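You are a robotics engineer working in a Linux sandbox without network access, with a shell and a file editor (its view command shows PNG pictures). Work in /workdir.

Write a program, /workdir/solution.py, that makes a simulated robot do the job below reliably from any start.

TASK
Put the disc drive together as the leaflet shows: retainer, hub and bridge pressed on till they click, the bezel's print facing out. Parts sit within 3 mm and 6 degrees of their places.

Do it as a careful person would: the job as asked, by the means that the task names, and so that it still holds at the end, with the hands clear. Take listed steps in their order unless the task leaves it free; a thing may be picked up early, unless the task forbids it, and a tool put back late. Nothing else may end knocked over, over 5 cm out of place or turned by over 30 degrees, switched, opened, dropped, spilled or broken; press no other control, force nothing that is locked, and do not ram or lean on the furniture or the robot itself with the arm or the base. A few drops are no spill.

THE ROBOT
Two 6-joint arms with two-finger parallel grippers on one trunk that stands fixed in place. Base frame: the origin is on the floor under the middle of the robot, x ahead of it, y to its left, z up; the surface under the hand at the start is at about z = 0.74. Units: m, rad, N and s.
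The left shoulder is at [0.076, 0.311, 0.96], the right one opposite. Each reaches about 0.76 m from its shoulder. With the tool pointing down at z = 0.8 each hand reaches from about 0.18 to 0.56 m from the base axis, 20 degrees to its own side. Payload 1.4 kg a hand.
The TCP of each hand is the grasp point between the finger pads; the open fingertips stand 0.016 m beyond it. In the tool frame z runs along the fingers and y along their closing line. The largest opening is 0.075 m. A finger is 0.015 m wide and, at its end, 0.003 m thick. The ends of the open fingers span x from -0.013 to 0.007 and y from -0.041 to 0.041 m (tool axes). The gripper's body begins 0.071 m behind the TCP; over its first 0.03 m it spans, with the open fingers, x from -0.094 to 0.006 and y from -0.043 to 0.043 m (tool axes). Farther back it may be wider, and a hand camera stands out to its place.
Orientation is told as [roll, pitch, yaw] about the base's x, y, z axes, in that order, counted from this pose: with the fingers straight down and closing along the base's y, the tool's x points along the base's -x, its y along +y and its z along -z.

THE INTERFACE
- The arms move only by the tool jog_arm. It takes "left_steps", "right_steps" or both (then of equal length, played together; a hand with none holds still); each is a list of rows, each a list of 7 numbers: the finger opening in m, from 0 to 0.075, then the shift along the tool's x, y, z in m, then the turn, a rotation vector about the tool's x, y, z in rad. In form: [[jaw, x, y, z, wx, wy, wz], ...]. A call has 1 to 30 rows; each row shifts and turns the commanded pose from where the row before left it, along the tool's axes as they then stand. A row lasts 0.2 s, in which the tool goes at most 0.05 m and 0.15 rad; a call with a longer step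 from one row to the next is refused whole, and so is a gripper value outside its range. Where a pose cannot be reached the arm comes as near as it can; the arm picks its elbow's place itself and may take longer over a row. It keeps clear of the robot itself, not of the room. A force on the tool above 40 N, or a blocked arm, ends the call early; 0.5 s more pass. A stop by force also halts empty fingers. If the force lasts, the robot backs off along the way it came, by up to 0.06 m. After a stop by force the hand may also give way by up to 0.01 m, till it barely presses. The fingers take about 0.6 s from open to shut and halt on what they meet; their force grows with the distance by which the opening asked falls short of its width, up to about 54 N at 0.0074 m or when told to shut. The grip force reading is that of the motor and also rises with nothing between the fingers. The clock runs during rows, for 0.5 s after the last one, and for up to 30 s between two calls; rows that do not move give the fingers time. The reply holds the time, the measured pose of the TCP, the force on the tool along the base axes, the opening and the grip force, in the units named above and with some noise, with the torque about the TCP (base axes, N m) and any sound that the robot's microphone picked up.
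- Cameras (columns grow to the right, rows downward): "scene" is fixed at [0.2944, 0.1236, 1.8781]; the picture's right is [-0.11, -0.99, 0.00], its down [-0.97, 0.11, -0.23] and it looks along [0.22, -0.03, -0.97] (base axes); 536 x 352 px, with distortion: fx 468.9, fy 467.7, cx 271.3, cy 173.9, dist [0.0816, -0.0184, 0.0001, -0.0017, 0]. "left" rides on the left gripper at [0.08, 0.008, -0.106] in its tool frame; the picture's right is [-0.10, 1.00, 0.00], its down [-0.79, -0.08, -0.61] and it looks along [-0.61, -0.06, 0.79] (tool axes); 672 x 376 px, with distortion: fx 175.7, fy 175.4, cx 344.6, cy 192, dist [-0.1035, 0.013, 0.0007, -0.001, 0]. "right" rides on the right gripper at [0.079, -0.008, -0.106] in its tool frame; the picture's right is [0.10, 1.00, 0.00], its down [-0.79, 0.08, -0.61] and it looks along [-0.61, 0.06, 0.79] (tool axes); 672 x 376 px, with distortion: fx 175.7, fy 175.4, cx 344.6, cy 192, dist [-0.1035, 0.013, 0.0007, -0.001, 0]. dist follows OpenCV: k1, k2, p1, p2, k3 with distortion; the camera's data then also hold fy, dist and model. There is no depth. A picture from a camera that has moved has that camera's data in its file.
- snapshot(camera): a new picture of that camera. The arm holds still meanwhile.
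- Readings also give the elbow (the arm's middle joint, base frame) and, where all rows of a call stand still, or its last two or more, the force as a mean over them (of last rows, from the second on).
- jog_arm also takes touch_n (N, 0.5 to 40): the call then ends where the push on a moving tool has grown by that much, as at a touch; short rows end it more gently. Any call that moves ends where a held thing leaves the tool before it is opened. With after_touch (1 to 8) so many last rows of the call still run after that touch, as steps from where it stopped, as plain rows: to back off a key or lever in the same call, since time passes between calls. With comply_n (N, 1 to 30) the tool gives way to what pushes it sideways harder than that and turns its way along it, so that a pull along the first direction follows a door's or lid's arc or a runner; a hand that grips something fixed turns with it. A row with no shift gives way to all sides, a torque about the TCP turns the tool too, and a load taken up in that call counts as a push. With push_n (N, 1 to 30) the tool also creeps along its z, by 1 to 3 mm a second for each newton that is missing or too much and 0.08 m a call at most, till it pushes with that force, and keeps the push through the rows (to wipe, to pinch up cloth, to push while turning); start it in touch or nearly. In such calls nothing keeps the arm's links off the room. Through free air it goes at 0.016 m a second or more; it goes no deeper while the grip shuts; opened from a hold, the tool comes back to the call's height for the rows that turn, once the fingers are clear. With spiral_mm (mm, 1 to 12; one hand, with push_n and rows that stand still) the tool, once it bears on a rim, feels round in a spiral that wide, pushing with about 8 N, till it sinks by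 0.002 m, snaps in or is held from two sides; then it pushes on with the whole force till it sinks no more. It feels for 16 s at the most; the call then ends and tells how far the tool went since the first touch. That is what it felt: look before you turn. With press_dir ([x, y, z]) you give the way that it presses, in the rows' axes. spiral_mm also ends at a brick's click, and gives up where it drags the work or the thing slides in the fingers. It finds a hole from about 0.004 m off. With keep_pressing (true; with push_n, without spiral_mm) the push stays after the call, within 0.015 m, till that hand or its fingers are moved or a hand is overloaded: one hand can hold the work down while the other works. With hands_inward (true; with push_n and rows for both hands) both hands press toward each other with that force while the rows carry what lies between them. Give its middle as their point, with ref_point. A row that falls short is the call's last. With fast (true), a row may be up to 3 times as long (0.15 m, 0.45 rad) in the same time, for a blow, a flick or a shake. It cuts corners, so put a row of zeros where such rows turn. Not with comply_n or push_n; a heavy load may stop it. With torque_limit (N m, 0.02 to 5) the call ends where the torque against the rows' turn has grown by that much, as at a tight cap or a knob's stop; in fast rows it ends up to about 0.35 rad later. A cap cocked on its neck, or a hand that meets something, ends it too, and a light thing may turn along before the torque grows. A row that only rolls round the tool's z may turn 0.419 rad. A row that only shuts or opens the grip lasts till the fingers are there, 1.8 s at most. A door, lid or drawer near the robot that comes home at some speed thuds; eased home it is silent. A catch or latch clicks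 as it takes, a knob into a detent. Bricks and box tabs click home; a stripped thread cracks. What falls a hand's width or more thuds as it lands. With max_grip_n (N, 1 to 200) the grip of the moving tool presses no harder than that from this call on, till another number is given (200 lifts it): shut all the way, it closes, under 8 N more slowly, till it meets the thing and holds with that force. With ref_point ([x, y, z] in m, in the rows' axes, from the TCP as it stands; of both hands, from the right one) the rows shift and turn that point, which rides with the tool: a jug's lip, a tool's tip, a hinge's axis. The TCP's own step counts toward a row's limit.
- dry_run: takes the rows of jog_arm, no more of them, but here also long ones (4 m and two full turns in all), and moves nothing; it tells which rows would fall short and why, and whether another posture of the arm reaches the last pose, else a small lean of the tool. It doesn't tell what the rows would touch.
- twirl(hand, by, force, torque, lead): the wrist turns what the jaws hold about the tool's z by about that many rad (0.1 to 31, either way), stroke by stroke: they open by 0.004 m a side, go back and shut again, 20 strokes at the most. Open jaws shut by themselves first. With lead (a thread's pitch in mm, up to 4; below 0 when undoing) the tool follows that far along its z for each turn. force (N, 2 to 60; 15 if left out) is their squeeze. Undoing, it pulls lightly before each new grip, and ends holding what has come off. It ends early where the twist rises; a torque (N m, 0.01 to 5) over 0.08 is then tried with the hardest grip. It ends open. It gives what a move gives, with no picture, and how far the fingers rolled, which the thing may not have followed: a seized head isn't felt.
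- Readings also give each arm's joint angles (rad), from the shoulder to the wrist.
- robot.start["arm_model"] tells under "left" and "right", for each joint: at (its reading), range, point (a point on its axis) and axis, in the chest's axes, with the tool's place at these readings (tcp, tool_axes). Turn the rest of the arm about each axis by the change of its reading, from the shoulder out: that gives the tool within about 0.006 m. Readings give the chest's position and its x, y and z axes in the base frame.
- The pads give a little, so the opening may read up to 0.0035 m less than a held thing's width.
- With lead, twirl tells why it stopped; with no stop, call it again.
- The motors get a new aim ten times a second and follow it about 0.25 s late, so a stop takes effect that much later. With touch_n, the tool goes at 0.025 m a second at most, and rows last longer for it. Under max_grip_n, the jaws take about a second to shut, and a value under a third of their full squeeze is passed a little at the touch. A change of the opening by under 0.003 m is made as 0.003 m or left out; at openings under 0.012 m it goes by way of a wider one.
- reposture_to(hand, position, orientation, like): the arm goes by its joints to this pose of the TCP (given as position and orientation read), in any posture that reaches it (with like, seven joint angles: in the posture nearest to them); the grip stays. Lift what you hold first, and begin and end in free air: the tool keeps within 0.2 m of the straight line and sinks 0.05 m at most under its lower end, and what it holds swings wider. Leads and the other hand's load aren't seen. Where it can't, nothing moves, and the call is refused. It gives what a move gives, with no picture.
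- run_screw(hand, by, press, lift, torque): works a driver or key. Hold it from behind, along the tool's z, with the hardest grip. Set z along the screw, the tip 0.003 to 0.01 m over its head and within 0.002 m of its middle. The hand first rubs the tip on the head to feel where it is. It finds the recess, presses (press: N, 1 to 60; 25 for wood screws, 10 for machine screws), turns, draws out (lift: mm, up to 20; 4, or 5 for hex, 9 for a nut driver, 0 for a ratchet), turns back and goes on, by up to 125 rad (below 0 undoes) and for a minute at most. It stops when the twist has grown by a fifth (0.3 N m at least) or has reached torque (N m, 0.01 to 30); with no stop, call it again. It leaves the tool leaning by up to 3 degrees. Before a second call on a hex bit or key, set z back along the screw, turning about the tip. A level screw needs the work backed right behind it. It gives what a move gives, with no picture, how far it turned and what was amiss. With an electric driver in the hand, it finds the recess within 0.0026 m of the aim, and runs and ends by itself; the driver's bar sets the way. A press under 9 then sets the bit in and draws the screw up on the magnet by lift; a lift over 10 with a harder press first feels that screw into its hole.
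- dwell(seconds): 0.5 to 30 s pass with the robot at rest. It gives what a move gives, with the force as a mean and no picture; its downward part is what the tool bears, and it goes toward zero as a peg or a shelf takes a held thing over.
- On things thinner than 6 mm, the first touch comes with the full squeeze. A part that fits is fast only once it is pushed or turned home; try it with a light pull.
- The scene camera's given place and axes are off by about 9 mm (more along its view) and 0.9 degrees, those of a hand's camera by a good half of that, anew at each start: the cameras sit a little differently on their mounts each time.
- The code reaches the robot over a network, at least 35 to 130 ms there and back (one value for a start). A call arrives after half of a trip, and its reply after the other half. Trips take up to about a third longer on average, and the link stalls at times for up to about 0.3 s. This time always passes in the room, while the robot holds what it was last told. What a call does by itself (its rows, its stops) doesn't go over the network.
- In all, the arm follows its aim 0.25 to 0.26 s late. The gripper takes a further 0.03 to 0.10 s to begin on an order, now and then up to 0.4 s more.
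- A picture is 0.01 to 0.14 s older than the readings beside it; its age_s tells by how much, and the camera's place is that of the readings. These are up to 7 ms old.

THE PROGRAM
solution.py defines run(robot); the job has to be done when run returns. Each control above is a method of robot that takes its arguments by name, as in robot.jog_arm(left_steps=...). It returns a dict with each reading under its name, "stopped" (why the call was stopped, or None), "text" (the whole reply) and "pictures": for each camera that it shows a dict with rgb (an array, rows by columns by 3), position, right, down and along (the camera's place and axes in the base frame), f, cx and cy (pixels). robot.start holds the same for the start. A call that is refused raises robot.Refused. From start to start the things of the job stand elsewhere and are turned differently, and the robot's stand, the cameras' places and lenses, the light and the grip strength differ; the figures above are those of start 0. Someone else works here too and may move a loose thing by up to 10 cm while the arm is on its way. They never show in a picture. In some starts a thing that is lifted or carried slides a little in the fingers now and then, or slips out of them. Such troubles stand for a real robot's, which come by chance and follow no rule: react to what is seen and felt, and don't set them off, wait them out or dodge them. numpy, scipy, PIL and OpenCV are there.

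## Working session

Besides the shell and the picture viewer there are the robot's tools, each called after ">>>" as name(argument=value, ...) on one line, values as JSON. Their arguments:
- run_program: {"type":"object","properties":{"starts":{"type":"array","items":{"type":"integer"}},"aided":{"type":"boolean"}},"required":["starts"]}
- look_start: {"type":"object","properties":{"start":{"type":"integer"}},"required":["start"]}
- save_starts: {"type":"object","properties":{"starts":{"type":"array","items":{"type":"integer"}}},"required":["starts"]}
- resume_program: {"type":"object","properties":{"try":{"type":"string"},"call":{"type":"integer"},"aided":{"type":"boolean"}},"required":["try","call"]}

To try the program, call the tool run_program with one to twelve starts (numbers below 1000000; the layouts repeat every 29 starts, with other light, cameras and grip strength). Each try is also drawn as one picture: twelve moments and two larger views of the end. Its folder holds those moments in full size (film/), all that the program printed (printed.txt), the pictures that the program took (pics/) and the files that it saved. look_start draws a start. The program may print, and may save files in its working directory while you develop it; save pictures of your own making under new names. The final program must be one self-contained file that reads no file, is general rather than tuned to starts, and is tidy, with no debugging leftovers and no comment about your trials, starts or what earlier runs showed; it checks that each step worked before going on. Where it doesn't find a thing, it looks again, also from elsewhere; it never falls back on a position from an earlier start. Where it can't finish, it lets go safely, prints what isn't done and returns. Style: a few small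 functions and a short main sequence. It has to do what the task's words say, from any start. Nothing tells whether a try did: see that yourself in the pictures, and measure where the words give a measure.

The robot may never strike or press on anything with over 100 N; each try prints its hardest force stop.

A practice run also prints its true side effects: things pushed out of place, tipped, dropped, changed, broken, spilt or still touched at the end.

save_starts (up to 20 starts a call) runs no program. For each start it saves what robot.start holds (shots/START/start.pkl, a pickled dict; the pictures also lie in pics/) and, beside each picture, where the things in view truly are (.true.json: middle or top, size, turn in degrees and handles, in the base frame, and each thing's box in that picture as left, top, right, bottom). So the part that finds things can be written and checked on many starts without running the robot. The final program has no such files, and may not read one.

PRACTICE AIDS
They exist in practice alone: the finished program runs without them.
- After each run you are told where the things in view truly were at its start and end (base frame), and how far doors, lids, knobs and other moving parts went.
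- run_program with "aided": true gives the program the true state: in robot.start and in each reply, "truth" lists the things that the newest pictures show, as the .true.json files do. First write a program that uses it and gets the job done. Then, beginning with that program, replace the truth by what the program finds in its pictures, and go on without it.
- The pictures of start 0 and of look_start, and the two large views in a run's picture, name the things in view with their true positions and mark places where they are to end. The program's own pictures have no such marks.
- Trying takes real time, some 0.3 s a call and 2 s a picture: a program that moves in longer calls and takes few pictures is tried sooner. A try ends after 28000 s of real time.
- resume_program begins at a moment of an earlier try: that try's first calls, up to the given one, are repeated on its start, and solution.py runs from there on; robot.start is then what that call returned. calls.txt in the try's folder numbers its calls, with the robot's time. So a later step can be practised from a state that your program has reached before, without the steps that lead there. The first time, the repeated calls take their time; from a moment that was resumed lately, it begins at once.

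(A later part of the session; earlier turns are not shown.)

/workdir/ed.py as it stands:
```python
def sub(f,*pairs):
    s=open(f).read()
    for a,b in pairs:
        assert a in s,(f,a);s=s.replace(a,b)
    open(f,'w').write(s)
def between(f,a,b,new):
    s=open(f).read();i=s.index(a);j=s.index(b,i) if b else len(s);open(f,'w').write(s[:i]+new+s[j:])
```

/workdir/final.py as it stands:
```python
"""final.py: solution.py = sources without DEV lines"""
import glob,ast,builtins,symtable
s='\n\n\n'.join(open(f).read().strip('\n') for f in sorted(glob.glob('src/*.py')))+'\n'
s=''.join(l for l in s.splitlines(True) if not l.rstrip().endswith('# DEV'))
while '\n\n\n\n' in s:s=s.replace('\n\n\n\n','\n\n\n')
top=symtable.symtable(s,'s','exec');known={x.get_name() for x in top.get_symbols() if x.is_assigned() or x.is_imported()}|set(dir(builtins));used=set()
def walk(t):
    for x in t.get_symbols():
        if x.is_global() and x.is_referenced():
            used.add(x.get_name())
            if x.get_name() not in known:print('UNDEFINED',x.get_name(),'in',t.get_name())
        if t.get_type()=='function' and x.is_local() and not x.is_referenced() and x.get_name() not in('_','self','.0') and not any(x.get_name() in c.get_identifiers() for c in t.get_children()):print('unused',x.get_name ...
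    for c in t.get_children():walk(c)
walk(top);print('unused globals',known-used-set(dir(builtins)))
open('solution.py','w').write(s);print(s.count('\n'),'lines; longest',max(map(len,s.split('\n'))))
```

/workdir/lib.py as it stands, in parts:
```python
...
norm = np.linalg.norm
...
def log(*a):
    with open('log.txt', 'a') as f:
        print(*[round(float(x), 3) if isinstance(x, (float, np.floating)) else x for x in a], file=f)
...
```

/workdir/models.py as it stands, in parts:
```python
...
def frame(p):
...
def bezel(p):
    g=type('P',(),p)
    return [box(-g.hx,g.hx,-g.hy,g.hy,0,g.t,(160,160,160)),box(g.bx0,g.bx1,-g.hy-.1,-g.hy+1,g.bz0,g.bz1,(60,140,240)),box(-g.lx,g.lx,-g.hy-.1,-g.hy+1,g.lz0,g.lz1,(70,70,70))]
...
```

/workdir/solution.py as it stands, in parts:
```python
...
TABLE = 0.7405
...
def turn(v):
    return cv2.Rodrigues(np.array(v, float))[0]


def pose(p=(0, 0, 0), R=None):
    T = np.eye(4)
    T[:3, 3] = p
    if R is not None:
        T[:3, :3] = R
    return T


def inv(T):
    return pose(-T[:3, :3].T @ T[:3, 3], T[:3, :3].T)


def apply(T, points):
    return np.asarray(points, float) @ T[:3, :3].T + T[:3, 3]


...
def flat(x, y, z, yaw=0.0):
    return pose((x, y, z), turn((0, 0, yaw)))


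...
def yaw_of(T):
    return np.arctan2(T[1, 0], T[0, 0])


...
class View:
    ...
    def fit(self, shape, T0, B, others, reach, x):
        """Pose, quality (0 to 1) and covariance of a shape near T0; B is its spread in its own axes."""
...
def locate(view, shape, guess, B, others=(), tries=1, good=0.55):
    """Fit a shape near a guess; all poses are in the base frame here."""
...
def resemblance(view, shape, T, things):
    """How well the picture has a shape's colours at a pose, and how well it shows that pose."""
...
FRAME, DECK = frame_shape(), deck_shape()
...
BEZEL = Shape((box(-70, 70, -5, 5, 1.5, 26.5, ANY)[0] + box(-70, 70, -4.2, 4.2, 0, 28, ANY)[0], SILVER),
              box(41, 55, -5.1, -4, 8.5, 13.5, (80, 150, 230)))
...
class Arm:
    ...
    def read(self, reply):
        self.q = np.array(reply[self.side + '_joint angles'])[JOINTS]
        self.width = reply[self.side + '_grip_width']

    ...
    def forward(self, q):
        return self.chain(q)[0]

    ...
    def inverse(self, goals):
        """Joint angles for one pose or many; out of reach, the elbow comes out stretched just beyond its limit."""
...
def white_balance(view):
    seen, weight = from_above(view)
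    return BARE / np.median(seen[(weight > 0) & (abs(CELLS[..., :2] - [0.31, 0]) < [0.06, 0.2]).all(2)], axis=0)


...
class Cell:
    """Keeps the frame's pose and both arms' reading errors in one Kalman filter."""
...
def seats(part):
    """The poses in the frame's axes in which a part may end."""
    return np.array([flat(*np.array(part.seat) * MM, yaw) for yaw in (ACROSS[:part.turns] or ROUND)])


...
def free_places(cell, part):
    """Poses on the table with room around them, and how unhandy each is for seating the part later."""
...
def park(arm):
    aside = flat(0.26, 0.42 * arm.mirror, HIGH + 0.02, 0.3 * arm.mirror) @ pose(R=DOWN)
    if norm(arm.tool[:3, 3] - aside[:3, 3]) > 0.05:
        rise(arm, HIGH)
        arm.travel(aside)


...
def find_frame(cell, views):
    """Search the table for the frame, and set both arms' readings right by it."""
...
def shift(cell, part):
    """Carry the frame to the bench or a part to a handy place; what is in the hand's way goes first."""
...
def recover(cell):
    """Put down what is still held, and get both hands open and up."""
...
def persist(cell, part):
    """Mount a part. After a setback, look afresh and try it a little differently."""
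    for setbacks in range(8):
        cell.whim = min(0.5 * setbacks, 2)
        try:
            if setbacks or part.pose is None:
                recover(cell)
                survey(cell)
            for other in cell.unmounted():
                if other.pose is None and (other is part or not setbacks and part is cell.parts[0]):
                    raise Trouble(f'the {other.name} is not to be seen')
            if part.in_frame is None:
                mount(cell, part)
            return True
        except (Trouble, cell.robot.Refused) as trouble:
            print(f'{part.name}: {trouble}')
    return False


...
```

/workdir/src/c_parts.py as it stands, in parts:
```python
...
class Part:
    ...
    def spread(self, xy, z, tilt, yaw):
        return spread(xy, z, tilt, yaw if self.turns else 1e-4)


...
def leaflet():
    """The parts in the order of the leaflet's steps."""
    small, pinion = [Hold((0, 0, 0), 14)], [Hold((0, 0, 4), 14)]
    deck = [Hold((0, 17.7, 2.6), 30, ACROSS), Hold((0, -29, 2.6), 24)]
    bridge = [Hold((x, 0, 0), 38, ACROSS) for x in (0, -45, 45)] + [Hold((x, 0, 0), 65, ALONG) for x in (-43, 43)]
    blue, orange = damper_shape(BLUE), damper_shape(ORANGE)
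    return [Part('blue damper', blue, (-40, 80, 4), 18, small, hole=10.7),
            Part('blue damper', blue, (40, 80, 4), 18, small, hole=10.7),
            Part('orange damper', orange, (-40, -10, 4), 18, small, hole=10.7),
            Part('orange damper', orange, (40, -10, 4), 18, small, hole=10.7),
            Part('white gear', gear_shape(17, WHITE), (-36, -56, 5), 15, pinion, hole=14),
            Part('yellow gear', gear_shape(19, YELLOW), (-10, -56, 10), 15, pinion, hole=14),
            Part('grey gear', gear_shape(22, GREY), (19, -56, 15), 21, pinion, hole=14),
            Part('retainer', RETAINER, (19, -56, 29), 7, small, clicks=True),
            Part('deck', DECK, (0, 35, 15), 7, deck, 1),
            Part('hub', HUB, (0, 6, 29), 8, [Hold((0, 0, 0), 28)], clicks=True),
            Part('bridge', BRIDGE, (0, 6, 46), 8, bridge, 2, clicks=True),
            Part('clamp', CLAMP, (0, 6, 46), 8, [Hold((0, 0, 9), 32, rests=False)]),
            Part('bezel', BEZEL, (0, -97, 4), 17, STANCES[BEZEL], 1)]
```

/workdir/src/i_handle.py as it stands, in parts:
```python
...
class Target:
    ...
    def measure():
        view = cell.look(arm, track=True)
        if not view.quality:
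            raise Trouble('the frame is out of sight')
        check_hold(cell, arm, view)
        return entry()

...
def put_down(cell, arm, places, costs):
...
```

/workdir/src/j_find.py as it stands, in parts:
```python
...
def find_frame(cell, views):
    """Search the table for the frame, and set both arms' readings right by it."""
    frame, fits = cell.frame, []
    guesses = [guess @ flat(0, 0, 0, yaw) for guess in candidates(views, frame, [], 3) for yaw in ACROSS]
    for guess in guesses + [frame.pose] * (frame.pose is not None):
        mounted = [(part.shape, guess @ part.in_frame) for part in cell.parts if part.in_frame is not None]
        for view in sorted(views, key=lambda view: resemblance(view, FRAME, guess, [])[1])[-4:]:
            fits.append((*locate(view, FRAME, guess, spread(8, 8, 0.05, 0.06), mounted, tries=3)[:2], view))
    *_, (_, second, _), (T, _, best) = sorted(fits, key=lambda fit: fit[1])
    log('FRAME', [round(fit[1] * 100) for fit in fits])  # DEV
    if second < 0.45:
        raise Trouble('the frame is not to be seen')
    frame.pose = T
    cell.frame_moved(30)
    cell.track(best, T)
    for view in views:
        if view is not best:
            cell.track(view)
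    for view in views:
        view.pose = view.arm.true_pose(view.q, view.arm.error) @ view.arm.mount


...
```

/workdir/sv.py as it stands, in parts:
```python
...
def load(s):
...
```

```bash
cd /workdir && cat > rs.py <<'E'
"""replay of the re-surveys of unaided runs, from the saved pictures"""
import sys,json,glob,os,pickle,importlib.util
import numpy as np,cv2
def module(path):
    sp=importlib.util.spec_from_file_location('m',path);m=importlib.util.module_from_spec(sp);sys.modules['m']=m;sp.loader.exec_module(m);return m
def pics(d):
    S=[float(l.split()[1]) for l in open(d+'/calls.txt') if 'snapshot' in l]
    P=sorted(glob.glob(d+'/pics/*.png'),key=lambda f:int(os.path.basename(f).split('_')[0]))[3:]
    return [dict(json.load(open(p[:-3]+'json')),file=p,t=t,side=p[:-4].split('_')[-1]) for t,p in zip(S,P)]
def surveys(P):
    out=[]
    for i in range(len(P)-9):
        w=P[i:i+10]
        if ''.join(p['side'][0] for p in w)=='lllllrrrrr' and all(p['position'][2]>0.93 for p in w) and w[-1]['t']-w[0]['t']<45: out.append(w)
    return out
def cam(m,p): return m.pose(p['position'],m.Rotation.from_matrix(np.transpose([p[k] for k in ('right','down','along')])).as_matrix())
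class Fake:
    def snapshot(s,camera): return dict(pictures={camera:s.p},text='')
def look(m,c,st,p,track=False):
    arm=c.arms[p['side']=='right']
    q0=np.array(st[arm.side+'_joint angles'])[m.JOINTS]
    arm.q=arm.inverse(cam(m,p)@m.inv(m.inv(arm.forward(q0))@cam(m,st['pictures'][arm.side])))
    c.robot.p=dict(p,rgb=cv2.imread(p['file'])[...,::-1].copy())
    if np.isscalar(arm.gain): arm.gain=m.white_balance(c.look(arm))
    return c.look(arm,track)
if __name__=='__main__':
    m=module(sys.argv[1])
    for d in sys.argv[2:]:
        s=int(d.split('start')[1]);st=pickle.load(open(f'shots/{s}/start.pkl','rb'));c=m.Cell(Fake(),st)
        W=surveys(pics('runs/'+d))
        m.find_frame(c,[look(m,c,st,p) for p in W[0]])
        for part in c.parts[:-1]: part.in_frame=m.seats(part)[0]
        for w in W:
            if w[0]['t']<950: continue
            c.frame.pose=m.flat(.338,.005,m.TABLE,-np.pi/2);got=[];loc=m.locate
            def spy(v,sh,g,*a,**k):
                r=loc(v,sh,g,*a,**k);got.append((round(np.degrees(m.yaw_of(g))),round(r[1]*100)));return r
            for a in c.arms: a.width=0.035
            V=[look(m,c,st,p) for p in w];m.locate=spy
            try: m.find_frame(c,V)
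            except m.Trouble as e: print(e)
            m.locate=loc
            print(s,int(w[0]['t']),c.frame.pose[:2,3].round(3),round(np.degrees(m.yaw_of(c.frame.pose))),' '.join(f"{got[i][0]}:{','.join(str(g[1]) for g in got[i:i+4])}" for i in (0,4,8,12,24) if i<len(got)),flush=True)
E
export OMP_NUM_THREADS=1 OPENBLAS_NUM_THREADS=1; (python3 rs.py solution.py 037_start459 035_start435 036_start447 &  python3 rs.py solution.py 036_start454 036_start456 036_start457 036_start458 037_start1017; wait)
```

```text
454 1139 [0.335 0.011] -88 92:44,40,46,37 -88:60,66,55,57 92:30,22,24,24 -88:27,24,22,26 -90:67,58,56,57
459 1151 [0.342 0.003] -91 89:41,40,34,34 -91:62,50,48,56 92:22,36,22,21 -88:22,46,22,20 -90:58,51,49,56
459 1460 [0.342 0.004] 89 89:41,39,61,41 -91:59,50,55,53 92:20,33,25,21 -88:22,34,21,23 -90:55,50,59,54
456 1120 [0.338 0.007] -90 92:43,42,37,40 -88:57,64,56,61 89:21,30,26,25 -91:22,50,24,27 -90:57,64,55,61
459 1528 [0.343 0.003] -91 89:40,42,45,41 -91:63,51,54,59 0:10,20,16,20 180:18,14,10,15 -90:62,50,54,61
459 1679 [0.343 0.003] -91 89:41,39,43,36 -91:59,54,52,56 92:20,29,23,27 -88:23,25,25,23 -90:56,54,52,56
457 1118 [0.341 0.003] -89 92:45,42,38,43 -88:62,62,60,60 0:34,13,26,18 180:30,13,17,15 -90:62,60,60,60
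435 983 [0.341 0.001] -88 92:45,40,47,39 -88:69,59,61,58 0:16,30,16,21 180:21,24,14,33 -90:68,55,57,58
458 1323 [0.341 0.004] -88 92:42,44,47,39 -88:67,55,53,62 92:22,36,24,20 -88:21,37,24,17 -90:60,55,53,61
458 1455 [0.341 0.003] -88 92:38,42,50,36 -88:65,55,56,58 92:21,30,22,28 -88:21,33,20,22 -90:63,56,56,56
447 1242 [ 0.341 -0.005] -89 92:45,42,44,42 -88:61,61,59,56 0:37,11,23,17 180:37,12,19,12 -90:59,56,55,53
1017 1017 [ 0.337 -0.009] -88 92:37,46,39,43 -88:55,62,56,62 92:37,24,24,24 -88:39,19,24,21 -90:59,48,52,59
```

```bash
cd /workdir && python3 - <<'E'
import glob,numpy as np
R=[]
for f in sorted(glob.glob('runs/0[123]*/log.txt')):
    for l in open(f):
        if l.startswith('FRAME ['):
            q=np.array(eval(l[6:]))
            if len(q) in (24,28): R.append((f[5:-8],np.sort(q.reshape(-1,4),1)[:,::-1]))
print(len(R))
for k in (1,2,3,4):
    mg=[]
    for f,q in R:
        s=q[:6,:k].mean(1);b=s.argmax();mg.append(s[b]-s[b^1])
        if b!=q[:6,0].argmax() and k in (3,): print(f,q[b],q[q[:6,0].argmax()])
    print(k,'margin over the flipped guess',np.sort(mg)[:8].round(1),np.median(mg))
print('second best view of winner',np.sort([q[q[:,:3].sum(1).argmax(),1] for f,q in R])[:14])
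E
```

```text
290
1 margin over the flipped guess [0.1 0.2 0.2 0.2 0.2 0.2 0.2 0.2] 20.0
2 margin over the flipped guess [0.1 0.2 0.2 0.2 0.2 0.2 0.2 0.2] 20.5
018_start136 [37 36 33 16] [49 26 21 17]
034_start136 [35 30 21 15] [38 28 18 17]
3 margin over the flipped guess [0.2 0.2 0.2 0.2 0.2 0.2 0.2 0.2] 21.0
4 margin over the flipped guess [0.2 0.2 0.2 0.2 0.2 0.2 0.2 0.2] 21.0
second best view of winner [ 0.57  0.6   0.61  0.62  0.62  0.62  0.62  0.62  0.63  0.64  0.65  0.65
  0.65 30.  ]
```

```bash
cd /workdir && python3 - <<'E'
import glob,numpy as np
R=[]
for f in sorted(glob.glob('runs/0[123]*/log.txt')):
    for l in open(f):
        if l.startswith('FRAME [') and 'start136' not in f:
            q=np.array(eval(l[6:]));q=q*(100 if q.max()<2 else 1)
            if len(q) in (24,28): R.append((f[5:-8],np.sort(q.reshape(-1,4),1)[:,::-1]))
for k in (1,2,3,4):
    mg=[]
    for f,q in R:
        s=q[:6,:k].mean(1);b=s.argmax();mg.append(s[b]-s[b^1])
    print(k,np.sort(mg)[:8].round(1))
print(np.sort([q[q.sum(1).argmax(),1] for f,q in R])[:8].round(), np.sort([q.mean(1).max() for f,q in R])[:8].round())
E
sed -n '/^def seat_part/,/^def let_go/p' src/i_handle.py; grep -n "hole: float" -B2 -A2 src/c_parts.py; sed -n '/^def mount/,/^def check_seat/p' src/k_job.py | grep -n DEV; cat build.sh
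```

```text
1 [1. 2. 2. 2. 3. 4. 5. 5.]
2 [ 4.5  7.   7.5  9.   9.  10.5 11.5 12. ]
3 [ 9.3  9.3 10.3 11.3 12.7 13.3 13.7 13.7]
4 [11.5 11.8 11.8 12.8 13.2 13.5 14.  14. ]
[51. 52. 52. 55. 55. 55. 56. 56.] [50. 50. 52. 52. 52. 53. 53. 54.]
def seat_part(cell, arm, seat):
    """Thread the held part onto its seat. Where it lands on top instead, that tells its distance from the camera."""
    part, clicks = arm.held, arm.clicks
    entry = lambda height=0: cell.frame.pose @ seat @ up(part.depth * MM + height) @ inv(part.in_hand)
    sunk = lambda: (entry() - arm.tool)[2, 3]

    def measure():
        view = cell.look(arm, track=True)
        if not view.quality:
            raise Trouble('the frame is out of sight')
        check_hold(cell, arm, view)
        return entry()

    go_over(cell, arm, entry(), max(SAFE, apply(entry(0.03), TIP)[2]))
    arm.glide(up(7 * MM) @ measure())
    felt = part.in_hand[2, 3]
    for attempt in range(10):
        aside = pose(np.r_[cell.rng.normal(0, 0.7 * MM, 2), 0] * (attempt > 2))
        tolerance, span = (0.6 * MM, part.radius) if part.turns else (0.4 * MM, 0)
        height = line_up(arm, lambda: aside @ measure(), tolerance, span, hover=5 * MM)
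        if sink(arm, height + 7 * MM) > 3 * MM:
            sink(arm, 8 * MM)
        cell.jostle()
        measure()
        log(' SUNK', attempt, sunk() * 1e3, unstep(inv(cell.frame.pose @ seat) @ arm.tool @ part.in_hand) * 1e3)  # DEV
        if sunk() > 3 * MM:
            return push_home(arm, measure, clicks)
        ray = (part.in_hand - arm.mount)[:3, 3]
        amended = pose(ray * sunk() / (arm.tool[2, :3] @ ray)) @ part.in_hand
        if sunk() < -4.5 * MM or abs(amended[2, 3] - felt) > 7 * MM:
            break
        part.gripped = part.in_hand = amended
    raise Trouble(f'the {part.name} does not go on')


def push_home(arm, measure, clicks):
    """Slide the held part down to its stop and press it there; measure() gives the tool's pose at the entry."""
    part = arm.held
    left = lambda: (arm.tool - measure())[2, 3] + part.depth * MM
    for _ in range(3):
        home = up(-part.depth * MM) @ measure()
        if (arm.tool - home)[2, 3] < (5 if part.clicks else 3) * MM:
            break
        arm.glide(home, pace=0.005)
    for force in (10, 16, 23, 29) if part.clicks else (3,):
        press(arm, force)
        if arm.clicks > clicks:
            break
    log(' HOME', arm.clicks - clicks, left() * 1e3)  # DEV
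    if arm.clicks == clicks and abs(left()) > (3.5 if part.holds[0].rests else 5.5) * MM:
        raise Trouble(f'the {part.name} does not go home')


def let_go(cell, arm, by):
22-    turns: int = 0               # in how many yaws it fits; 0 for a round part
23-    clicks: bool = False
24:    hole: float = 0              # the height of the dark hole in its top (mm)
25-    pose: np.ndarray = None      # where it was last seen
26-    gripped: np.ndarray = None   # its pose in the tool's axes as it was felt
14:        log('PART', part.name, cost, grasp.arm.side, np.pi - tilt_of(grasp.tool))  # DEV
#!/bin/bash
# build.sh [experiment.py]: lib.py = sources + dev helpers; solution.py = lib.py + experiment
cd /workdir; (for f in src/*.py; do cat $f; echo; echo; done; cat dev.py) > lib.py; cat lib.py $1 > solution.py </dev/null; python3 -c "import ast;ast.parse(open('solution.py').read())"
```

```bash
cd /workdir && diff -rq src old/src10; python3 - <<'E'
import ed
ed.sub('src/j_find.py',("""        for view in sorted(views, key=lambda view: resemblance(view, FRAME, guess, [])[1])[-4:]:
            fits.append((*locate(view, FRAME, guess, spread(8, 8, 0.05, 0.06), mounted, tries=3)[:2], view))
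    *_, (_, second, _), (T, _, best) = sorted(fits, key=lambda fit: fit[1])
    log('FRAME', [round(fit[1] * 100) for fit in fits])  # DEV
""","""        fits.append([(*locate(view, FRAME, guess, spread(8, 8, 0.05, 0.06), mounted, tries=3)[:2], view)
                     for view in sorted(views, key=lambda view: resemblance(view, FRAME, guess, [])[1])[-4:]])
    likeliest = max(fits, key=lambda group: sum(fit[1] for fit in group))
    *_, (_, second, _), (T, _, best) = sorted(likeliest, key=lambda fit: fit[1])
    log('FRAME', [round(fit[1] * 100) for group in fits for fit in group])  # DEV
"""))
ed.sub('src/c_parts.py',("""    pose: np.ndarray = None      # where""","""    dip: float = 0               # how far its leading end dips as it swings in (rad)
    pose: np.ndarray = None      # where"""),("STANCES[BEZEL], 1)]","STANCES[BEZEL], 1, dip=0.035)]"))
ed.sub('src/i_handle.py',("""    felt = part.in_hand[2, 3]
""","""    felt, leading = part.in_hand[2, 3], np.sign(apply(inv(cell.frame.pose @ seat), arm.pivots[0])[0])
    dipped = part.in_hand @ pose(R=turn((0, leading * part.dip, 0))) @ inv(part.in_hand)
"""),("lambda: aside @ measure(), tol","lambda: aside @ measure() @ dipped, tol"))
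E
cat > exp/e12.py <<'E'
class Again(Exception): pass
real_seat = seat_part
@recorded
def run(robot):
    global seat_part
    cell = Cell(robot, robot.start)
    *others, bezel = cell.parts
    for part in others:
        if not persist(cell, part): return
    results = []
    def fake(cell, arm, seat):
        log('CYCLE', bezel.dip, arm.side)
        try: real_seat(cell, arm, seat); r = 'ok'
        except Trouble as t: r = str(t)[-7:]
        log('RESULT', bezel.dip, r); results.append(f'{bezel.dip}{arm.side[0]} {r}')
        put_down(cell, arm, *free_places(cell, bezel))
        raise Again
    seat_part = fake
    try:
        for i in range(12):
            bezel.dip = 0.035 * (i % 2 == 0)
            try:
                if not persist(cell, bezel): break
            except Again: pass
    finally: print(results)
E
./build.sh exp/e12.py && sed -i 's/for setbacks in range(8)/for setbacks in range(4)/' solution.py
```

```text
(no output)
```

>>> run_program(starts=[454,456,457,458,1017,438], aided=true)

```text
start 454: the program ran to its end; ended at 1962 s after 1927 calls; force stops 0; side effects: none; picture: runs/039_start454/film.png
truly, at the start (base frame, m): drive frame middle [0.555, 0.106, 0.768], turned -95.0 degrees; orange damper middle [0.464, 0.363, 0.747], turned 128.0 degrees; orange damper middle [0.33, 0.089, 0.745], turned 125.0 degrees; blue damper middle [0.328, 0.245, 0.745], turned -77.0 degrees; blue damper middle [0.583, 0.387, 0.747], turned 71.0 degrees; white gear middle [0.34, -0.031, 0.747], turned -76.0 degrees; yellow gear middle [0.358, -0.164, 0.747], turned -24.0 degrees; grey gear middle [0.431, -0.045, 0.748], turned 119.0 degrees; laser deck middle [0.553, 0.273, 0.752], turned -176.0 degrees; white disc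 clamp middle [0.297, -0.167, 0.748], turned 83.0 degrees; front bezel middle [0.655, -0.109, 0.755], turned -93.0 degrees; red gear retainer middle [0.701, -0.206, 0.747], turned 65.0 degrees; black spindle hub middle [0.368, 0.326, 0.746], turned 42.0 degrees; clamp bridge middle [0.6, -0.15, 0.745], turned -85.0 degrees; small red valve middle [0.454, -0.281, 0.784], turned -82.0 degrees; blue can capacitor middle [0.518, -0.345, 0.79], turned -72.0 degrees
truly, at the end (base frame, m): drive frame middle [0.328, 0.002, 0.768], turned -83.0 degrees; white gear middle [0.268, 0.031, 0.752], turned -93.0 degrees; yellow gear middle [0.271, 0.005, 0.757], turned 31.0 degrees; grey gear middle [0.275, -0.024, 0.762], turned 126.0 degrees; laser deck middle [0.362, 0.007, 0.767], turned -83.0 degrees; white disc clamp middle [0.333, 0.003, 0.797], turned 105.0 degrees; front bezel middle [0.307, -0.157, 0.754], turned -177.0 degrees; red gear retainer middle [0.274, -0.024, 0.775], turned 73.0 degrees; black spindle hub middle [0.333, 0.004, 0.778], turned 34.0 degrees; clamp bridge middle [0.333, 0.003, 0.792], turned -83.0 degrees; small red valve middle [0.454, -0.281, 0.784], turned -82.0 degrees; small red valve middle [0.518, -0.281, 0.784], turned -102.0 degrees; white caddy middle [0.36, 0.545, 0.756], turned -90.0 degrees; blue can capacitor middle [0.518, -0.345, 0.79], turned -72.0 degrees; blue can capacitor middle [0.582, -0.281, 0.79], turned -84.0 degrees; big brown valve middle [0.582, -0.345, 0.803], turned -99.0 degrees
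blue damper: the orange damper is not where it was
['0.035r ok', '0.0r ok', '0.035r ok', '0.0r ok', '0.035r ok', '0.0r ok', '0.035r ok', '0.0r ok', '0.035r ok', '0.0r ok', '0.035r ok', '0.0r ok']

start 456: the program ran to its end; ended at 1886 s after 1786 calls; force stops 1, the hardest at 40 N; side effects: none; picture: runs/039_start456/film.png
truly, at the start (base frame, m): drive frame middle [0.559, 0.014, 0.768], turned -89.0 degrees; orange damper middle [0.447, 0.143, 0.747], turned 169.0 degrees; orange damper middle [0.374, 0.02, 0.745], turned 62.0 degrees; blue damper middle [0.405, 0.07, 0.747], turned -8.0 degrees; blue damper middle [0.438, 0.247, 0.747], turned 177.0 degrees; white gear middle [0.418, -0.14, 0.748], turned -120.0 degrees; yellow gear middle [0.598, -0.239, 0.748], turned -174.0 degrees; grey gear middle [0.333, -0.169, 0.747], turned -32.0 degrees; laser deck middle [0.578, 0.265, 0.752], turned 39.0 degrees; white disc clamp middle [0.394, 0.118, 0.749], turned -163.0 degrees; front bezel middle [0.66, -0.21, 0.755], turned -91.0 degrees; red gear retainer middle [0.318, 0.057, 0.745], turned -140.0 degrees; black spindle hub middle [0.587, 0.136, 0.748], turned 170.0 degrees; clamp bridge middle [0.504, -0.197, 0.745], turned 107.0 degrees; small red valve middle [0.454, -0.331, 0.784], turned -82.0 degrees; blue can capacitor middle [0.518, -0.395, 0.79], turned -72.0 degrees
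truly, at the end (base frame, m): drive frame middle [0.334, 0.002, 0.768], turned -86.0 degrees; white gear middle [0.276, 0.033, 0.752], turned -57.0 degrees; yellow gear middle [0.277, 0.007, 0.757], turned 178.0 degrees; grey gear middle [0.28, -0.022, 0.762], turned 16.0 degrees; laser deck middle [0.368, 0.005, 0.767], turned -86.0 degrees; white disc clamp middle [0.339, 0.003, 0.797], turned 81.0 degrees; front bezel middle [0.299, -0.17, 0.754], turned -152.0 degrees; red gear retainer middle [0.28, -0.021, 0.775], turned -134.0 degrees; clamp bridge middle [0.34, 0.002, 0.792], turned -86.0 degrees; small red valve middle [0.454, -0.331, 0.784], turned -82.0 degrees; white caddy middle [0.36, 0.495, 0.756], turned -90.0 degrees; small red valve middle [0.518, -0.331, 0.784], turned -102.0 degrees; white cartridge fuse middle [0.454, -0.395, 0.757], turned 90.0 degrees; blue can capacitor middle [0.518, -0.395, 0.79], turned -72.0 degrees; blue can capacitor middle [0.582, -0.331, 0.79], turned -84.0 degrees; big brown valve middle [0.582, -0.395, 0.803], turned -99.0 degrees
['0.035r ok', '0.0r ok', '0.035r ok', '0.0r ok', '0.035r ok', '0.0r ok', '0.035r ok', '0.0r ok', '0.035r ok', '0.0r ok', '0.035r ok', '0.0r ok']

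start 457: the program ran to its end; ended at 1848 s after 1943 calls; force stops 1, the hardest at 40 N; side effects: none; picture: runs/039_start457/film.png
truly, at the start (base frame, m): drive frame middle [0.595, -0.025, 0.768], turned -80.0 degrees; orange damper middle [0.394, 0.127, 0.745], turned 96.0 degrees; orange damper middle [0.558, 0.102, 0.747], turned 114.0 degrees; blue damper middle [0.424, 0.21, 0.745], turned -116.0 degrees; blue damper middle [0.345, 0.246, 0.745], turned 158.0 degrees; white gear middle [0.421, -0.115, 0.747], turned 164.0 degrees; yellow gear middle [0.323, -0.227, 0.747], turned 167.0 degrees; grey gear middle [0.422, -0.002, 0.747], turned 115.0 degrees; laser deck middle [0.644, 0.201, 0.752], turned 111.0 degrees; white disc clamp middle [0.333, -0.318, 0.748], turned 57.0 degrees; front bezel middle [0.508, -0.184, 0.755], turned -3.0 degrees; red gear retainer middle [0.528, -0.328, 0.747], turned 128.0 degrees; black spindle hub middle [0.496, 0.212, 0.748], turned 55.0 degrees; clamp bridge middle [0.685, -0.236, 0.745], turned 91.0 degrees; small red valve middle [0.504, -0.381, 0.784], turned -82.0 degrees; blue can capacitor middle [0.568, -0.445, 0.79], turned -72.0 degrees
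truly, at the end (base frame, m): drive frame middle [0.337, 0.005, 0.767], turned -87.0 degrees; orange damper middle [0.33, -0.036, 0.749], turned 139.0 degrees; white gear middle [0.28, 0.038, 0.752], turned -148.0 degrees; yellow gear middle [0.281, 0.012, 0.757], turned -115.0 degrees; grey gear middle [0.282, -0.018, 0.762], turned 131.0 degrees; laser deck middle [0.372, 0.008, 0.766], turned -87.0 degrees; white disc clamp middle [0.344, 0.005, 0.796], turned 105.0 degrees; front bezel middle [0.343, -0.238, 0.754], turned -175.0 degrees; red gear retainer middle [0.283, -0.017, 0.775], turned -123.0 degrees; black spindle hub middle [0.343, 0.006, 0.777], turned 59.0 degrees; clamp bridge middle [0.343, 0.005, 0.791], turned 94.0 degrees; small red valve middle [0.504, -0.381, 0.784], turned -82.0 degrees; small red valve middle [0.568, -0.381, 0.784], turned -102.0 degrees; white cartridge fuse middle [0.504, -0.445, 0.757], turned 90.0 degrees; white caddy middle [0.41, 0.445, 0.756], turned -90.0 degrees; blue can capacitor middle [0.568, -0.445, 0.79], turned -72.0 degrees
['0.035r ok', '0.0r ok', '0.035r go home', '0.0r ok', '0.035r ok', '0.0r ok', '0.035r ok', '0.0r ok', '0.035r ok', '0.0r ok', '0.035r  settle', '0.0r  settle']

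start 458: the program ran to its end; ended at 2330 s after 2403 calls; force stops 0; side effects: none; picture: runs/039_start458/film.png
truly, at the start (base frame, m): drive frame middle [0.554, 0.027, 0.768], turned -88.0 degrees; orange damper middle [0.531, 0.298, 0.747], turned 136.0 degrees; orange damper middle [0.388, 0.327, 0.745], turned -48.0 degrees; blue damper middle [0.44, 0.261, 0.747], turned 108.0 degrees; blue damper middle [0.386, 0.027, 0.745], turned 2.0 degrees; white gear middle [0.339, 0.078, 0.747], turned -107.0 degrees; yellow gear middle [0.363, -0.028, 0.747], turned -111.0 degrees; grey gear middle [0.497, -0.162, 0.748], turned 176.0 degrees; laser deck middle [0.593, 0.196, 0.752], turned -134.0 degrees; white disc clamp middle [0.48, 0.151, 0.75], turned -103.0 degrees; front bezel middle [0.745, -0.232, 0.755], turned 170.0 degrees; red gear retainer middle [0.312, 0.025, 0.745], turned 168.0 degrees; black spindle hub middle [0.611, 0.311, 0.748], turned 6.0 degrees; clamp bridge middle [0.584, -0.183, 0.745], turned -90.0 degrees; white caddy middle [0.36, 0.495, 0.756], turned -90.0 degrees; small red valve middle [0.454, -0.331, 0.784], turned -82.0 degrees
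truly, at the end (base frame, m): drive frame middle [0.343, -0.008, 0.768], turned -85.0 degrees; white gear middle [0.284, 0.024, 0.752], turned -133.0 degrees; yellow gear middle [0.287, -0.002, 0.757], turned -130.0 degrees; grey gear middle [0.289, -0.031, 0.763], turned -104.0 degrees; laser deck middle [0.377, -0.005, 0.767], turned -85.0 degrees; white disc clamp middle [0.349, -0.006, 0.797], turned 172.0 degrees; front bezel middle [0.481, -0.153, 0.755], turned -109.0 degrees; red gear retainer middle [0.289, -0.031, 0.776], turned 128.0 degrees; clamp bridge middle [0.349, -0.007, 0.792], turned -85.0 degrees; small red valve middle [0.454, -0.331, 0.784], turned -82.0 degrees; small red valve middle [0.518, -0.331, 0.784], turned -102.0 degrees; blue can capacitor middle [0.582, -0.331, 0.79], turned -84.0 degrees; big brown valve middle [0.646, -0.331, 0.803], turned -78.0 degrees; blue can capacitor middle [0.518, -0.395, 0.79], turned -72.0 degrees; white caddy middle [0.36, 0.495, 0.756], turned -90.0 degrees; tall black valve middle [0.646, -0.395, 0.795], turned -106.0 degrees
deck: the fingers do not get around the deck
['0.035r  settle', '0.0r ok', '0.035r go home', '0.0r ok', '0.035r ok', '0.0r ok', '0.035r ok', '0.0r ok', '0.035r go home', '0.0r ok', '0.035r ok', '0.0r ok']

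start 1017: the program ran to its end; ended at 1727 s after 1855 calls; force stops 1, the hardest at 40 N; side effects: none; picture: runs/039_start1017/film.png
truly, at the start (base frame, m): drive frame middle [0.562, -0.084, 0.768], turned -100.0 degrees; orange damper middle [0.442, 0.207, 0.747], turned -128.0 degrees; blue damper middle [0.385, 0.147, 0.745], turned 126.0 degrees; blue damper middle [0.265, 0.116, 0.745], turned 84.0 degrees; white gear middle [0.271, -0.347, 0.747], turned -174.0 degrees; yellow gear middle [0.479, -0.234, 0.748], turned -83.0 degrees; grey gear middle [0.663, -0.334, 0.748], turned 121.0 degrees; laser deck middle [0.633, 0.173, 0.752], turned 95.0 degrees; white disc clamp middle [0.637, -0.227, 0.75], turned 11.0 degrees; front bezel middle [0.572, -0.281, 0.755], turned -89.0 degrees; black spindle hub middle [0.385, -0.031, 0.746], turned -111.0 degrees; clamp bridge middle [0.345, -0.274, 0.744], turned -94.0 degrees; small red valve middle [0.454, -0.431, 0.784], turned -82.0 degrees; white caddy middle [0.36, 0.395, 0.756], turned -90.0 degrees; small red valve middle [0.518, -0.431, 0.784], turned -102.0 degrees; red lens brush middle [0.515, 0.555, 0.79], turned 90.0 degrees
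truly, at the end (base frame, m): drive frame middle [0.333, -0.008, 0.768], turned -84.0 degrees; white gear middle [0.273, 0.022, 0.752], turned -50.0 degrees; yellow gear middle [0.276, -0.004, 0.757], turned -15.0 degrees; grey gear middle [0.28, -0.033, 0.762], turned -157.0 degrees; laser deck middle [0.367, -0.004, 0.767], turned -84.0 degrees; white disc clamp middle [0.339, -0.007, 0.797], turned 62.0 degrees; front bezel middle [0.487, -0.214, 0.755], turned -142.0 degrees; red gear retainer middle [0.279, -0.033, 0.775], turned 32.0 degrees; clamp bridge middle [0.339, -0.007, 0.792], turned -84.0 degrees; small red valve middle [0.518, -0.431, 0.784], turned -102.0 degrees; white caddy middle [0.36, 0.395, 0.756], turned -90.0 degrees; blue can capacitor middle [0.582, -0.431, 0.79], turned -84.0 degrees; big brown valve middle [0.646, -0.431, 0.803], turned -78.0 degrees; blue can capacitor middle [0.518, -0.495, 0.79], turned -72.0 degrees; big brown valve middle [0.582, -0.495, 0.803], turned -99.0 degrees; red lens brush middle [0.515, 0.555, 0.79], turned 90.0 degrees
['0.035r ok', '0.0r ok', '0.035r ok', '0.0r ok', '0.035r ok', '0.0r ok', '0.035r ok', '0.0r ok', '0.035r ok', '0.0r ok', '0.035r go home', '0.0r ok']

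start 438: the program ran to its end; ended at 1735 s after 1762 calls; force stops 0; side effects: none; picture: runs/039_start438/film.png
truly, at the start (base frame, m): drive frame middle [0.659, -0.004, 0.768], turned -179.0 degrees; orange damper middle [0.405, 0.145, 0.745], turned -143.0 degrees; orange damper middle [0.469, 0.174, 0.747], turned -36.0 degrees; blue damper middle [0.48, -0.032, 0.747], turned -56.0 degrees; blue damper middle [0.512, 0.211, 0.747], turned 39.0 degrees; white gear middle [0.402, 0.049, 0.747], turned -47.0 degrees; yellow gear middle [0.685, -0.309, 0.748], turned -55.0 degrees; grey gear middle [0.546, -0.212, 0.748], turned -17.0 degrees; laser deck middle [0.509, 0.07, 0.752], turned -89.0 degrees; white disc clamp middle [0.368, -0.231, 0.748], turned -96.0 degrees; front bezel middle [0.658, -0.183, 0.755], turned 39.0 degrees; red gear retainer middle [0.515, -0.036, 0.747], turned -167.0 degrees; black spindle hub middle [0.361, 0.249, 0.746], turned -13.0 degrees; clamp bridge middle [0.386, -0.153, 0.745], turned -1.0 degrees; small red valve middle [0.504, -0.381, 0.784], turned -82.0 degrees; small red valve middle [0.568, -0.381, 0.784], turned -102.0 degrees
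truly, at the end (base frame, m): drive frame middle [0.334, -0.003, 0.767], turned -92.0 degrees; orange damper middle [0.323, -0.042, 0.749], turned 162.0 degrees; white gear middle [0.279, 0.035, 0.752], turned -77.0 degrees; yellow gear middle [0.279, 0.009, 0.757], turned -44.0 degrees; grey gear middle [0.278, -0.02, 0.762], turned -63.0 degrees; laser deck middle [0.369, -0.004, 0.766], turned -92.0 degrees; white disc clamp middle [0.34, -0.004, 0.796], turned -68.0 degrees; front bezel middle [0.325, 0.194, 0.754], turned -28.0 degrees; red gear retainer middle [0.278, -0.02, 0.775], turned 112.0 degrees; clamp bridge middle [0.34, -0.003, 0.791], turned 88.0 degrees; small red valve middle [0.504, -0.381, 0.784], turned -82.0 degrees; white cartridge fuse middle [0.504, -0.445, 0.757], turned 90.0 degrees; white caddy middle [0.41, 0.445, 0.756], turned -90.0 degrees; blue can capacitor middle [0.568, -0.445, 0.79], turned -72.0 degrees; small red valve middle [0.568, -0.381, 0.784], turned -102.0 degrees; big brown valve middle [0.632, -0.445, 0.803], turned -99.0 degrees
['0.035l ok', '0.0l ok', '0.035l ok', '0.0l ok', '0.035l ok', '0.0l ok', '0.035l ok', '0.0l ok', '0.035l ok', '0.0l ok', '0.035l go home', '0.0l ok']
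```

```bash
cd /workdir && cp old/src10/c_parts.py old/src10/i_handle.py src/ && cp old/solution_v10.py solution.py; python3 - <<'E'
import glob,re
for f in sorted(glob.glob('runs/039*/log.txt')):
    L=open(f).read().split('\n');out=[];home=None;cyc=False;step=''
    for i,l in enumerate(L):
        if l.startswith('STEP'): step=l
        if '!!' in l and 'force' in l: print('STOP',f[9:-8],step,l[:150],'|',[x.strip()[:40] for x in L[i+1:i+4]][:2])
        if l.startswith('CYCLE'): cyc=True;home=None
        if l.startswith('  hold'): hold=l
        if l.startswith(' HOME') and cyc:
            m=re.search(r'true-seat \[(.*)\] tilt (\d+)',hold); home=(round(float(l.split()[2]),1),m and float(m[1].split()[2]),m and int(m[2]))
        if l.startswith('RESULT'): out.append(('d' if '0.035' in l else '')+('' if 'ok' in l else 'FAIL')+str(home).replace(' ',''))
    print(f[9:-8],*out)
E
grep -m1 -B22 "RESULT 0.0  settle" runs/039_start457/log.txt | grep -v "nudge\|moved\|^    look" | sed -E 's/ +/ /g' | cut -c1-130 | tail -12
```

```text
STOP start1017 STEP bezel 0   !! 1643.2 stopped in row 2 (right hand): the force on the tool passed its limit at 40 N (the readings are from after the stop); the commanded pose i | ['moved 8 [   0.   -117.96  -96.86  214.75', 'STEP bezel 0']
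start1017 d(1.5,1.0,1) (-0.2,0.0,1) d(0.6,0.0,1) (0.7,1.0,1) d(1.0,1.0,1) (0.3,0.0,0) d(2.7,1.0,1) (0.8,1.0,1) d(0.4,0.0,0) (0.9,0.0,1) dFAIL(0.8,1.0,1) (-0.4,0.0,1)
start438 d(-0.8,0.0,1) (-0.4,0.0,1) d(2.2,2.0,2) (-0.5,0.0,1) d(-0.6,0.0,1) (-0.4,0.0,1) d(1.8,0.0,1) (-0.4,0.0,1) d(1.5,0.0,0) (0.0,1.0,1) dFAIL(8.1,0.0,2) (1.1,0.0,1)
start454 d(0.1,1.0,1) (1.7,3.0,2) d(2.0,2.0,2) (2.0,3.0,2) d(1.2,2.0,2) (-0.3,0.0,1) d(1.3,0.0,0) (-0.2,1.0,2) d(-0.5,1.0,2) (-0.6,0.0,1) d(2.1,1.0,1) (-1.5,0.0,1)
STOP start456 STEP bezel 0   !! 1881.8 stopped in row 2 (right hand): the force on the tool passed its limit at 40 N (the readings are from after the stop); the commanded pose i | ['moved 8 [   0.   -207.03  -91.81  298.84', '']
start456 d(-0.5,2.0,2) (-0.2,0.0,0) d(-2.0,-0.0,0) (0.1,-0.0,1) d(0.8,1.0,1) (-2.1,0.0,0) d(1.9,3.0,2) (-2.1,0.0,1) d(1.6,1.0,1) (1.4,2.0,2) d(-2.5,0.0,0) (-1.4,0.0,0)
STOP start457 STEP bezel 0   !! 1665.7 stopped in row 2 (right hand): the force on the tool passed its limit at 40 N (the readings are from after the stop); the commanded pose i | ['moved 8 [   0.   -188.01  -81.15  269.12', 'STEP bezel 0']
start457 d(2.1,1.0,1) (1.5,0.0,0) dFAIL(4.9,4.0,3) (-0.3,-0.0,0) d(0.4,0.0,0) (-0.3,0.0,0) d(0.0,1.0,1) (1.9,1.0,1) d(-0.0,0.0,0) (1.5,1.0,1) dFAILNone FAILNone
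start458 dFAILNone (0.5,1.0,1) dFAIL(10.4,9.0,8) (-0.3,1.0,2) d(0.4,1.0,2) (-0.7,1.0,1) d(-0.9,1.0,1) (0.3,1.0,1) dFAIL(4.2,2.0,3) (-0.4,0.0,1) d(0.2,0.0,0) (-0.1,1.0,2)
 line_up 10 height 5.708 off [-1.09 3.84 -0.86 17.1 7.68 -2.09]
 hold 0.227 [ -1.16 0.79 -0.28 2.38 31.94 -11.96] hole [0. 0.] err [-1.4 0.6 5.7] true-seat [ 2. 1.8 18. ] tilt 0
 line_up 11 height 5.752 off [-1.05 3.81 -0.85 16.95 7.49 -1.95]
 hold 0.226 [ -1.16 0.78 -0.29 2.17 31.06 -12.42] hole [0. 0.] err [-1.5 0.6 5.7] true-seat [ 2. 1.8 18. ] tilt 0
 line_up 12 height 5.806 off [-0.98 3.74 -0.84 16.65 7.23 -1.5 ]
 hold 0.214 [ -1.18 0.71 -0.31 -0.34 32.24 -13.25] hole [0. 0.] err [-1.6 0.5 5.8] true-seat [ 2. 1.8 18. ] tilt 0
 line_up 13 height 5.894 off [-0.8 3.67 -0.81 16.27 6.47 -0.58]
 hold 0.208 [ -1.2 0.62 -0.33 -3.62 32.18 -15.17] hole [0. 0.] err [-1.7 0.4 5.7] true-seat [ 2. 1.8 18. ] tilt 0
 line_up 14 height 5.892 off [-0.67 3.57 -0.79 15.86 6.19 1.28]
 hold 0.194 [ -1.19 0.59 -0.33 -4.97 31.7 -16.02] hole [0. 0.] err [-1.8 0.4 5.7] true-seat [ 2. 1.8 18. ] tilt 0
 line_up 15 height 5.968 off [-0.58 3.54 -0.78 15.64 5.51 0.57]
RESULT 0.0 settle
```

```bash
cd /workdir && f() { grep -v "nudge\|^    look" | sed -E 's/ +/ /g' | cut -c1-${1:-150}; }; for s in 456 457 1017; do grep -m1 -B8 "passed its limit" runs/039_start$s/log.txt | f 110 | grep -v "hold\|RESULT\|HOME\|!!"; done; python3 - <<'E'
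import pickle,numpy as np
np.set_printoptions(precision=1,suppress=True)
for s in (456,457,1017):
    P=pickle.load(open(f'runs/039_start{s}/plays.pkl','rb'))
    F=np.array([np.linalg.norm(p[3]) for p in P]);print(s,np.sort(F)[-6:])
    for i in range(1,len(P)-1):
        if len(P[i][1])==3==len(P[i+1][1]) and np.ptp(P[i][1],axis=0).max()==0==np.ptp(P[i+1][1],axis=0).max() and len(P[i-1][1])==5 and P[i+1][4]>P[i-1][4]: print([(np.array(p[3]),p[4]) for p in P[i-1:i+2]])
E
echo; awk '/RESULT 0.035  settle/{f=1} f' runs/039_start457/log.txt | f 130 | grep -v "moved\|line_up" | sed -n '2,/CYCLE/p' | tail -14
```

```text
 PUT 0.606 [ 0.31 -0.17]
 moved 8 [ 0. -157.82 -88.48 246.33 0. -2.32] left [2. 1.18 3.51 0.33 2. 4.68] [-1.17 -1.18 -0.99]
 moved 10 [-597.25 -196.36 308.25 -111.46 7.38 571.51] left [-2.25 0.64 -0.75 -1.46 -2.62 -0.5 ] [ 0.58 0.13 -
 moved 7 [ 0. 182.06 87.63 -268.54 0. 5.75] left [-3. -2.94 0.63 -1.54 -2. -1.25] [ 0.89 -0.11 0.6 ]
 sink 13.385 short 5.71 [-1. 30. 0. 0. -2. 0.]
 PUT 0.223 [ 0.35 -0.19]
 moved 7 [ 0. -152.81 -78.56 231.45 0. -3.88] left [ 4. 2.19 -3.56 2.45 2. 4.12] [-0.87 0.85 0.09]
 moved 12 [-718.83 -71.9 131.75 -35.21 10.24 645.81] left [ 1.17 -6.9 2.75 1.79 -6.75 3.81] [-1.07 1.47 1.71]
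 moved 6 [ 0. 127.25 125.37 -296.07 -17.79 0. ] left [-1. -0.75 -9.63 0.93 -0.79 0. ] [3.86 1.25 1.56]
 sink 12.402 short 9.506 [ 0. 14. -7. 4. 0. 0.]
 PUT 0.376 [ 0.48 -0.2 ]
 moved 7 [ 0. -167.55 -83.17 250.74 0. -3.14] left [ 2. -3.55 -5.17 11.74 2. 0.86] [-0.55 -0.34 2.49]
 moved 11 [-760.49 441.67 -724.98 373.44 105.03 -78.74] left [ -1.49 9.67 -13.98 1.44 -1.97 -2.74] [ 2.54 0.44
 moved 7 [ 5.74 163.58 20.03 -149.46 23.73 0. ] left [ 2.74 9.58 7.03 -13.46 0.73 0. ] [-1.21 0.68 -5.86]
 sink 19.841 short 18.631 [0. 3. 0. 0. 0. 0.]
456 [14.8 16.  18.1 18.1 20.  24.9]
[(array([-3.2, -1.7,  8.8]), 0.0091), (array([ 0.2,  1.1, -1.8]), 0.0214), (array([5.1, 2.3, 0.9]), 0.025)]
457 [12.5 13.3 13.5 17.8 18.  19.4]
[(array([-5. , -2.1,  9.8]), 0.0094), (array([0.6, 0.9, 1.2]), 0.0254), (array([ 1.1,  0.3, -0.1]), 0.0254)]
1017 [14.6 14.8 15.1 17.5 18.5 18.9]
[(array([-9. , -3.6, 10.9]), 0.009), (array([-0.3, -0.4,  2.1]), 0.0252), (array([ 3.8,  0.8, -0.4]), 0.0252)]

 hold 0.297 [ -2.51 -0.55 0.22 -22.19 28.28 -3.07] hole [0. 0.] err [-1.9 -0.5 3.6] true-seat [224.6 83.2 78. ] tilt 7
 sink 16.157 short 10.148 [ 0. 27. -10. 1. 0. 2.]
STEP bezel 0
PART bezel 0.163 right 0.0
 spot bezel 0.648 [-0.84 -0.84 -2.11 -0.31 -4.41 16.46] z 0.0 tilt 0
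 spot bezel 0.516 [ 0.39 -1.08 -2.46 -0.92 -4.15 3.42] z -0.0 tilt 0
 spot bezel 0.471 [-0.93 0.51 -0.66 -1.48 -6.98 -5.74] z -0.755 tilt 0
 spot bezel 0.45 [-1.88 -0.49 -2.1 0.59 15.83 3.08] z -0.364 tilt 0
 sink 13.178 short 7.321 [-1. 22. 0. 1. 0. 0.]
 touched 1.064 z 0.652 r 0.278 [1.45 0.54 1.91]
 spot bezel 0.446 [-1.15 0.06 -2.1 -2.56 -7.75 -2.43] z 0.649 tilt 0
 around [2.18 0.27 0.17]
 gripped 9.4 10 at [ 0.68 -0. 15.67] [-0.02 -0.18 0.21]
CYCLE 0.0 right
```

```bash
cd /workdir && cat > exp/e13.py <<'E'
@recorded
def run(robot):
    global BENCH
    cell = Cell(robot, robot.start)
    *others, bezel = cell.parts
    for part in others:
        if not persist(cell, part): return
    home, BENCH = BENCH, flat(0.41, 0.05, TABLE, -np.pi / 2 + 0.2)
    log('MOVE AWAY')
    try: shift(cell, cell.frame); print('moved away', cell.frame.pose[:2, 3])
    except Trouble as t: print('away', t)
    BENCH, bezel.pose = home, None
    print(persist(cell, bezel))
    recover(cell)
    for arm in cell.arms: park(arm)
E
python3 final.py | tail -2; export OMP_NUM_THREADS=1; python3 rs.py solution.py 037_start459 | cut -c1-40; ./build.sh exp/e13.py && sed -i 's/for setbacks in range(8)/for setbacks in range(4)/' solution.py
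```

```text
unused globals {'run'}
1566 lines; longest 125
459 1151 [0.342 0.003] -91 89:41,40,34,3
459 1460 [0.342 0.003] -91 89:41,39,61,4
459 1528 [0.343 0.003] -91 89:40,41,45,4
459 1679 [0.343 0.003] -91 89:41,39,43,4
```

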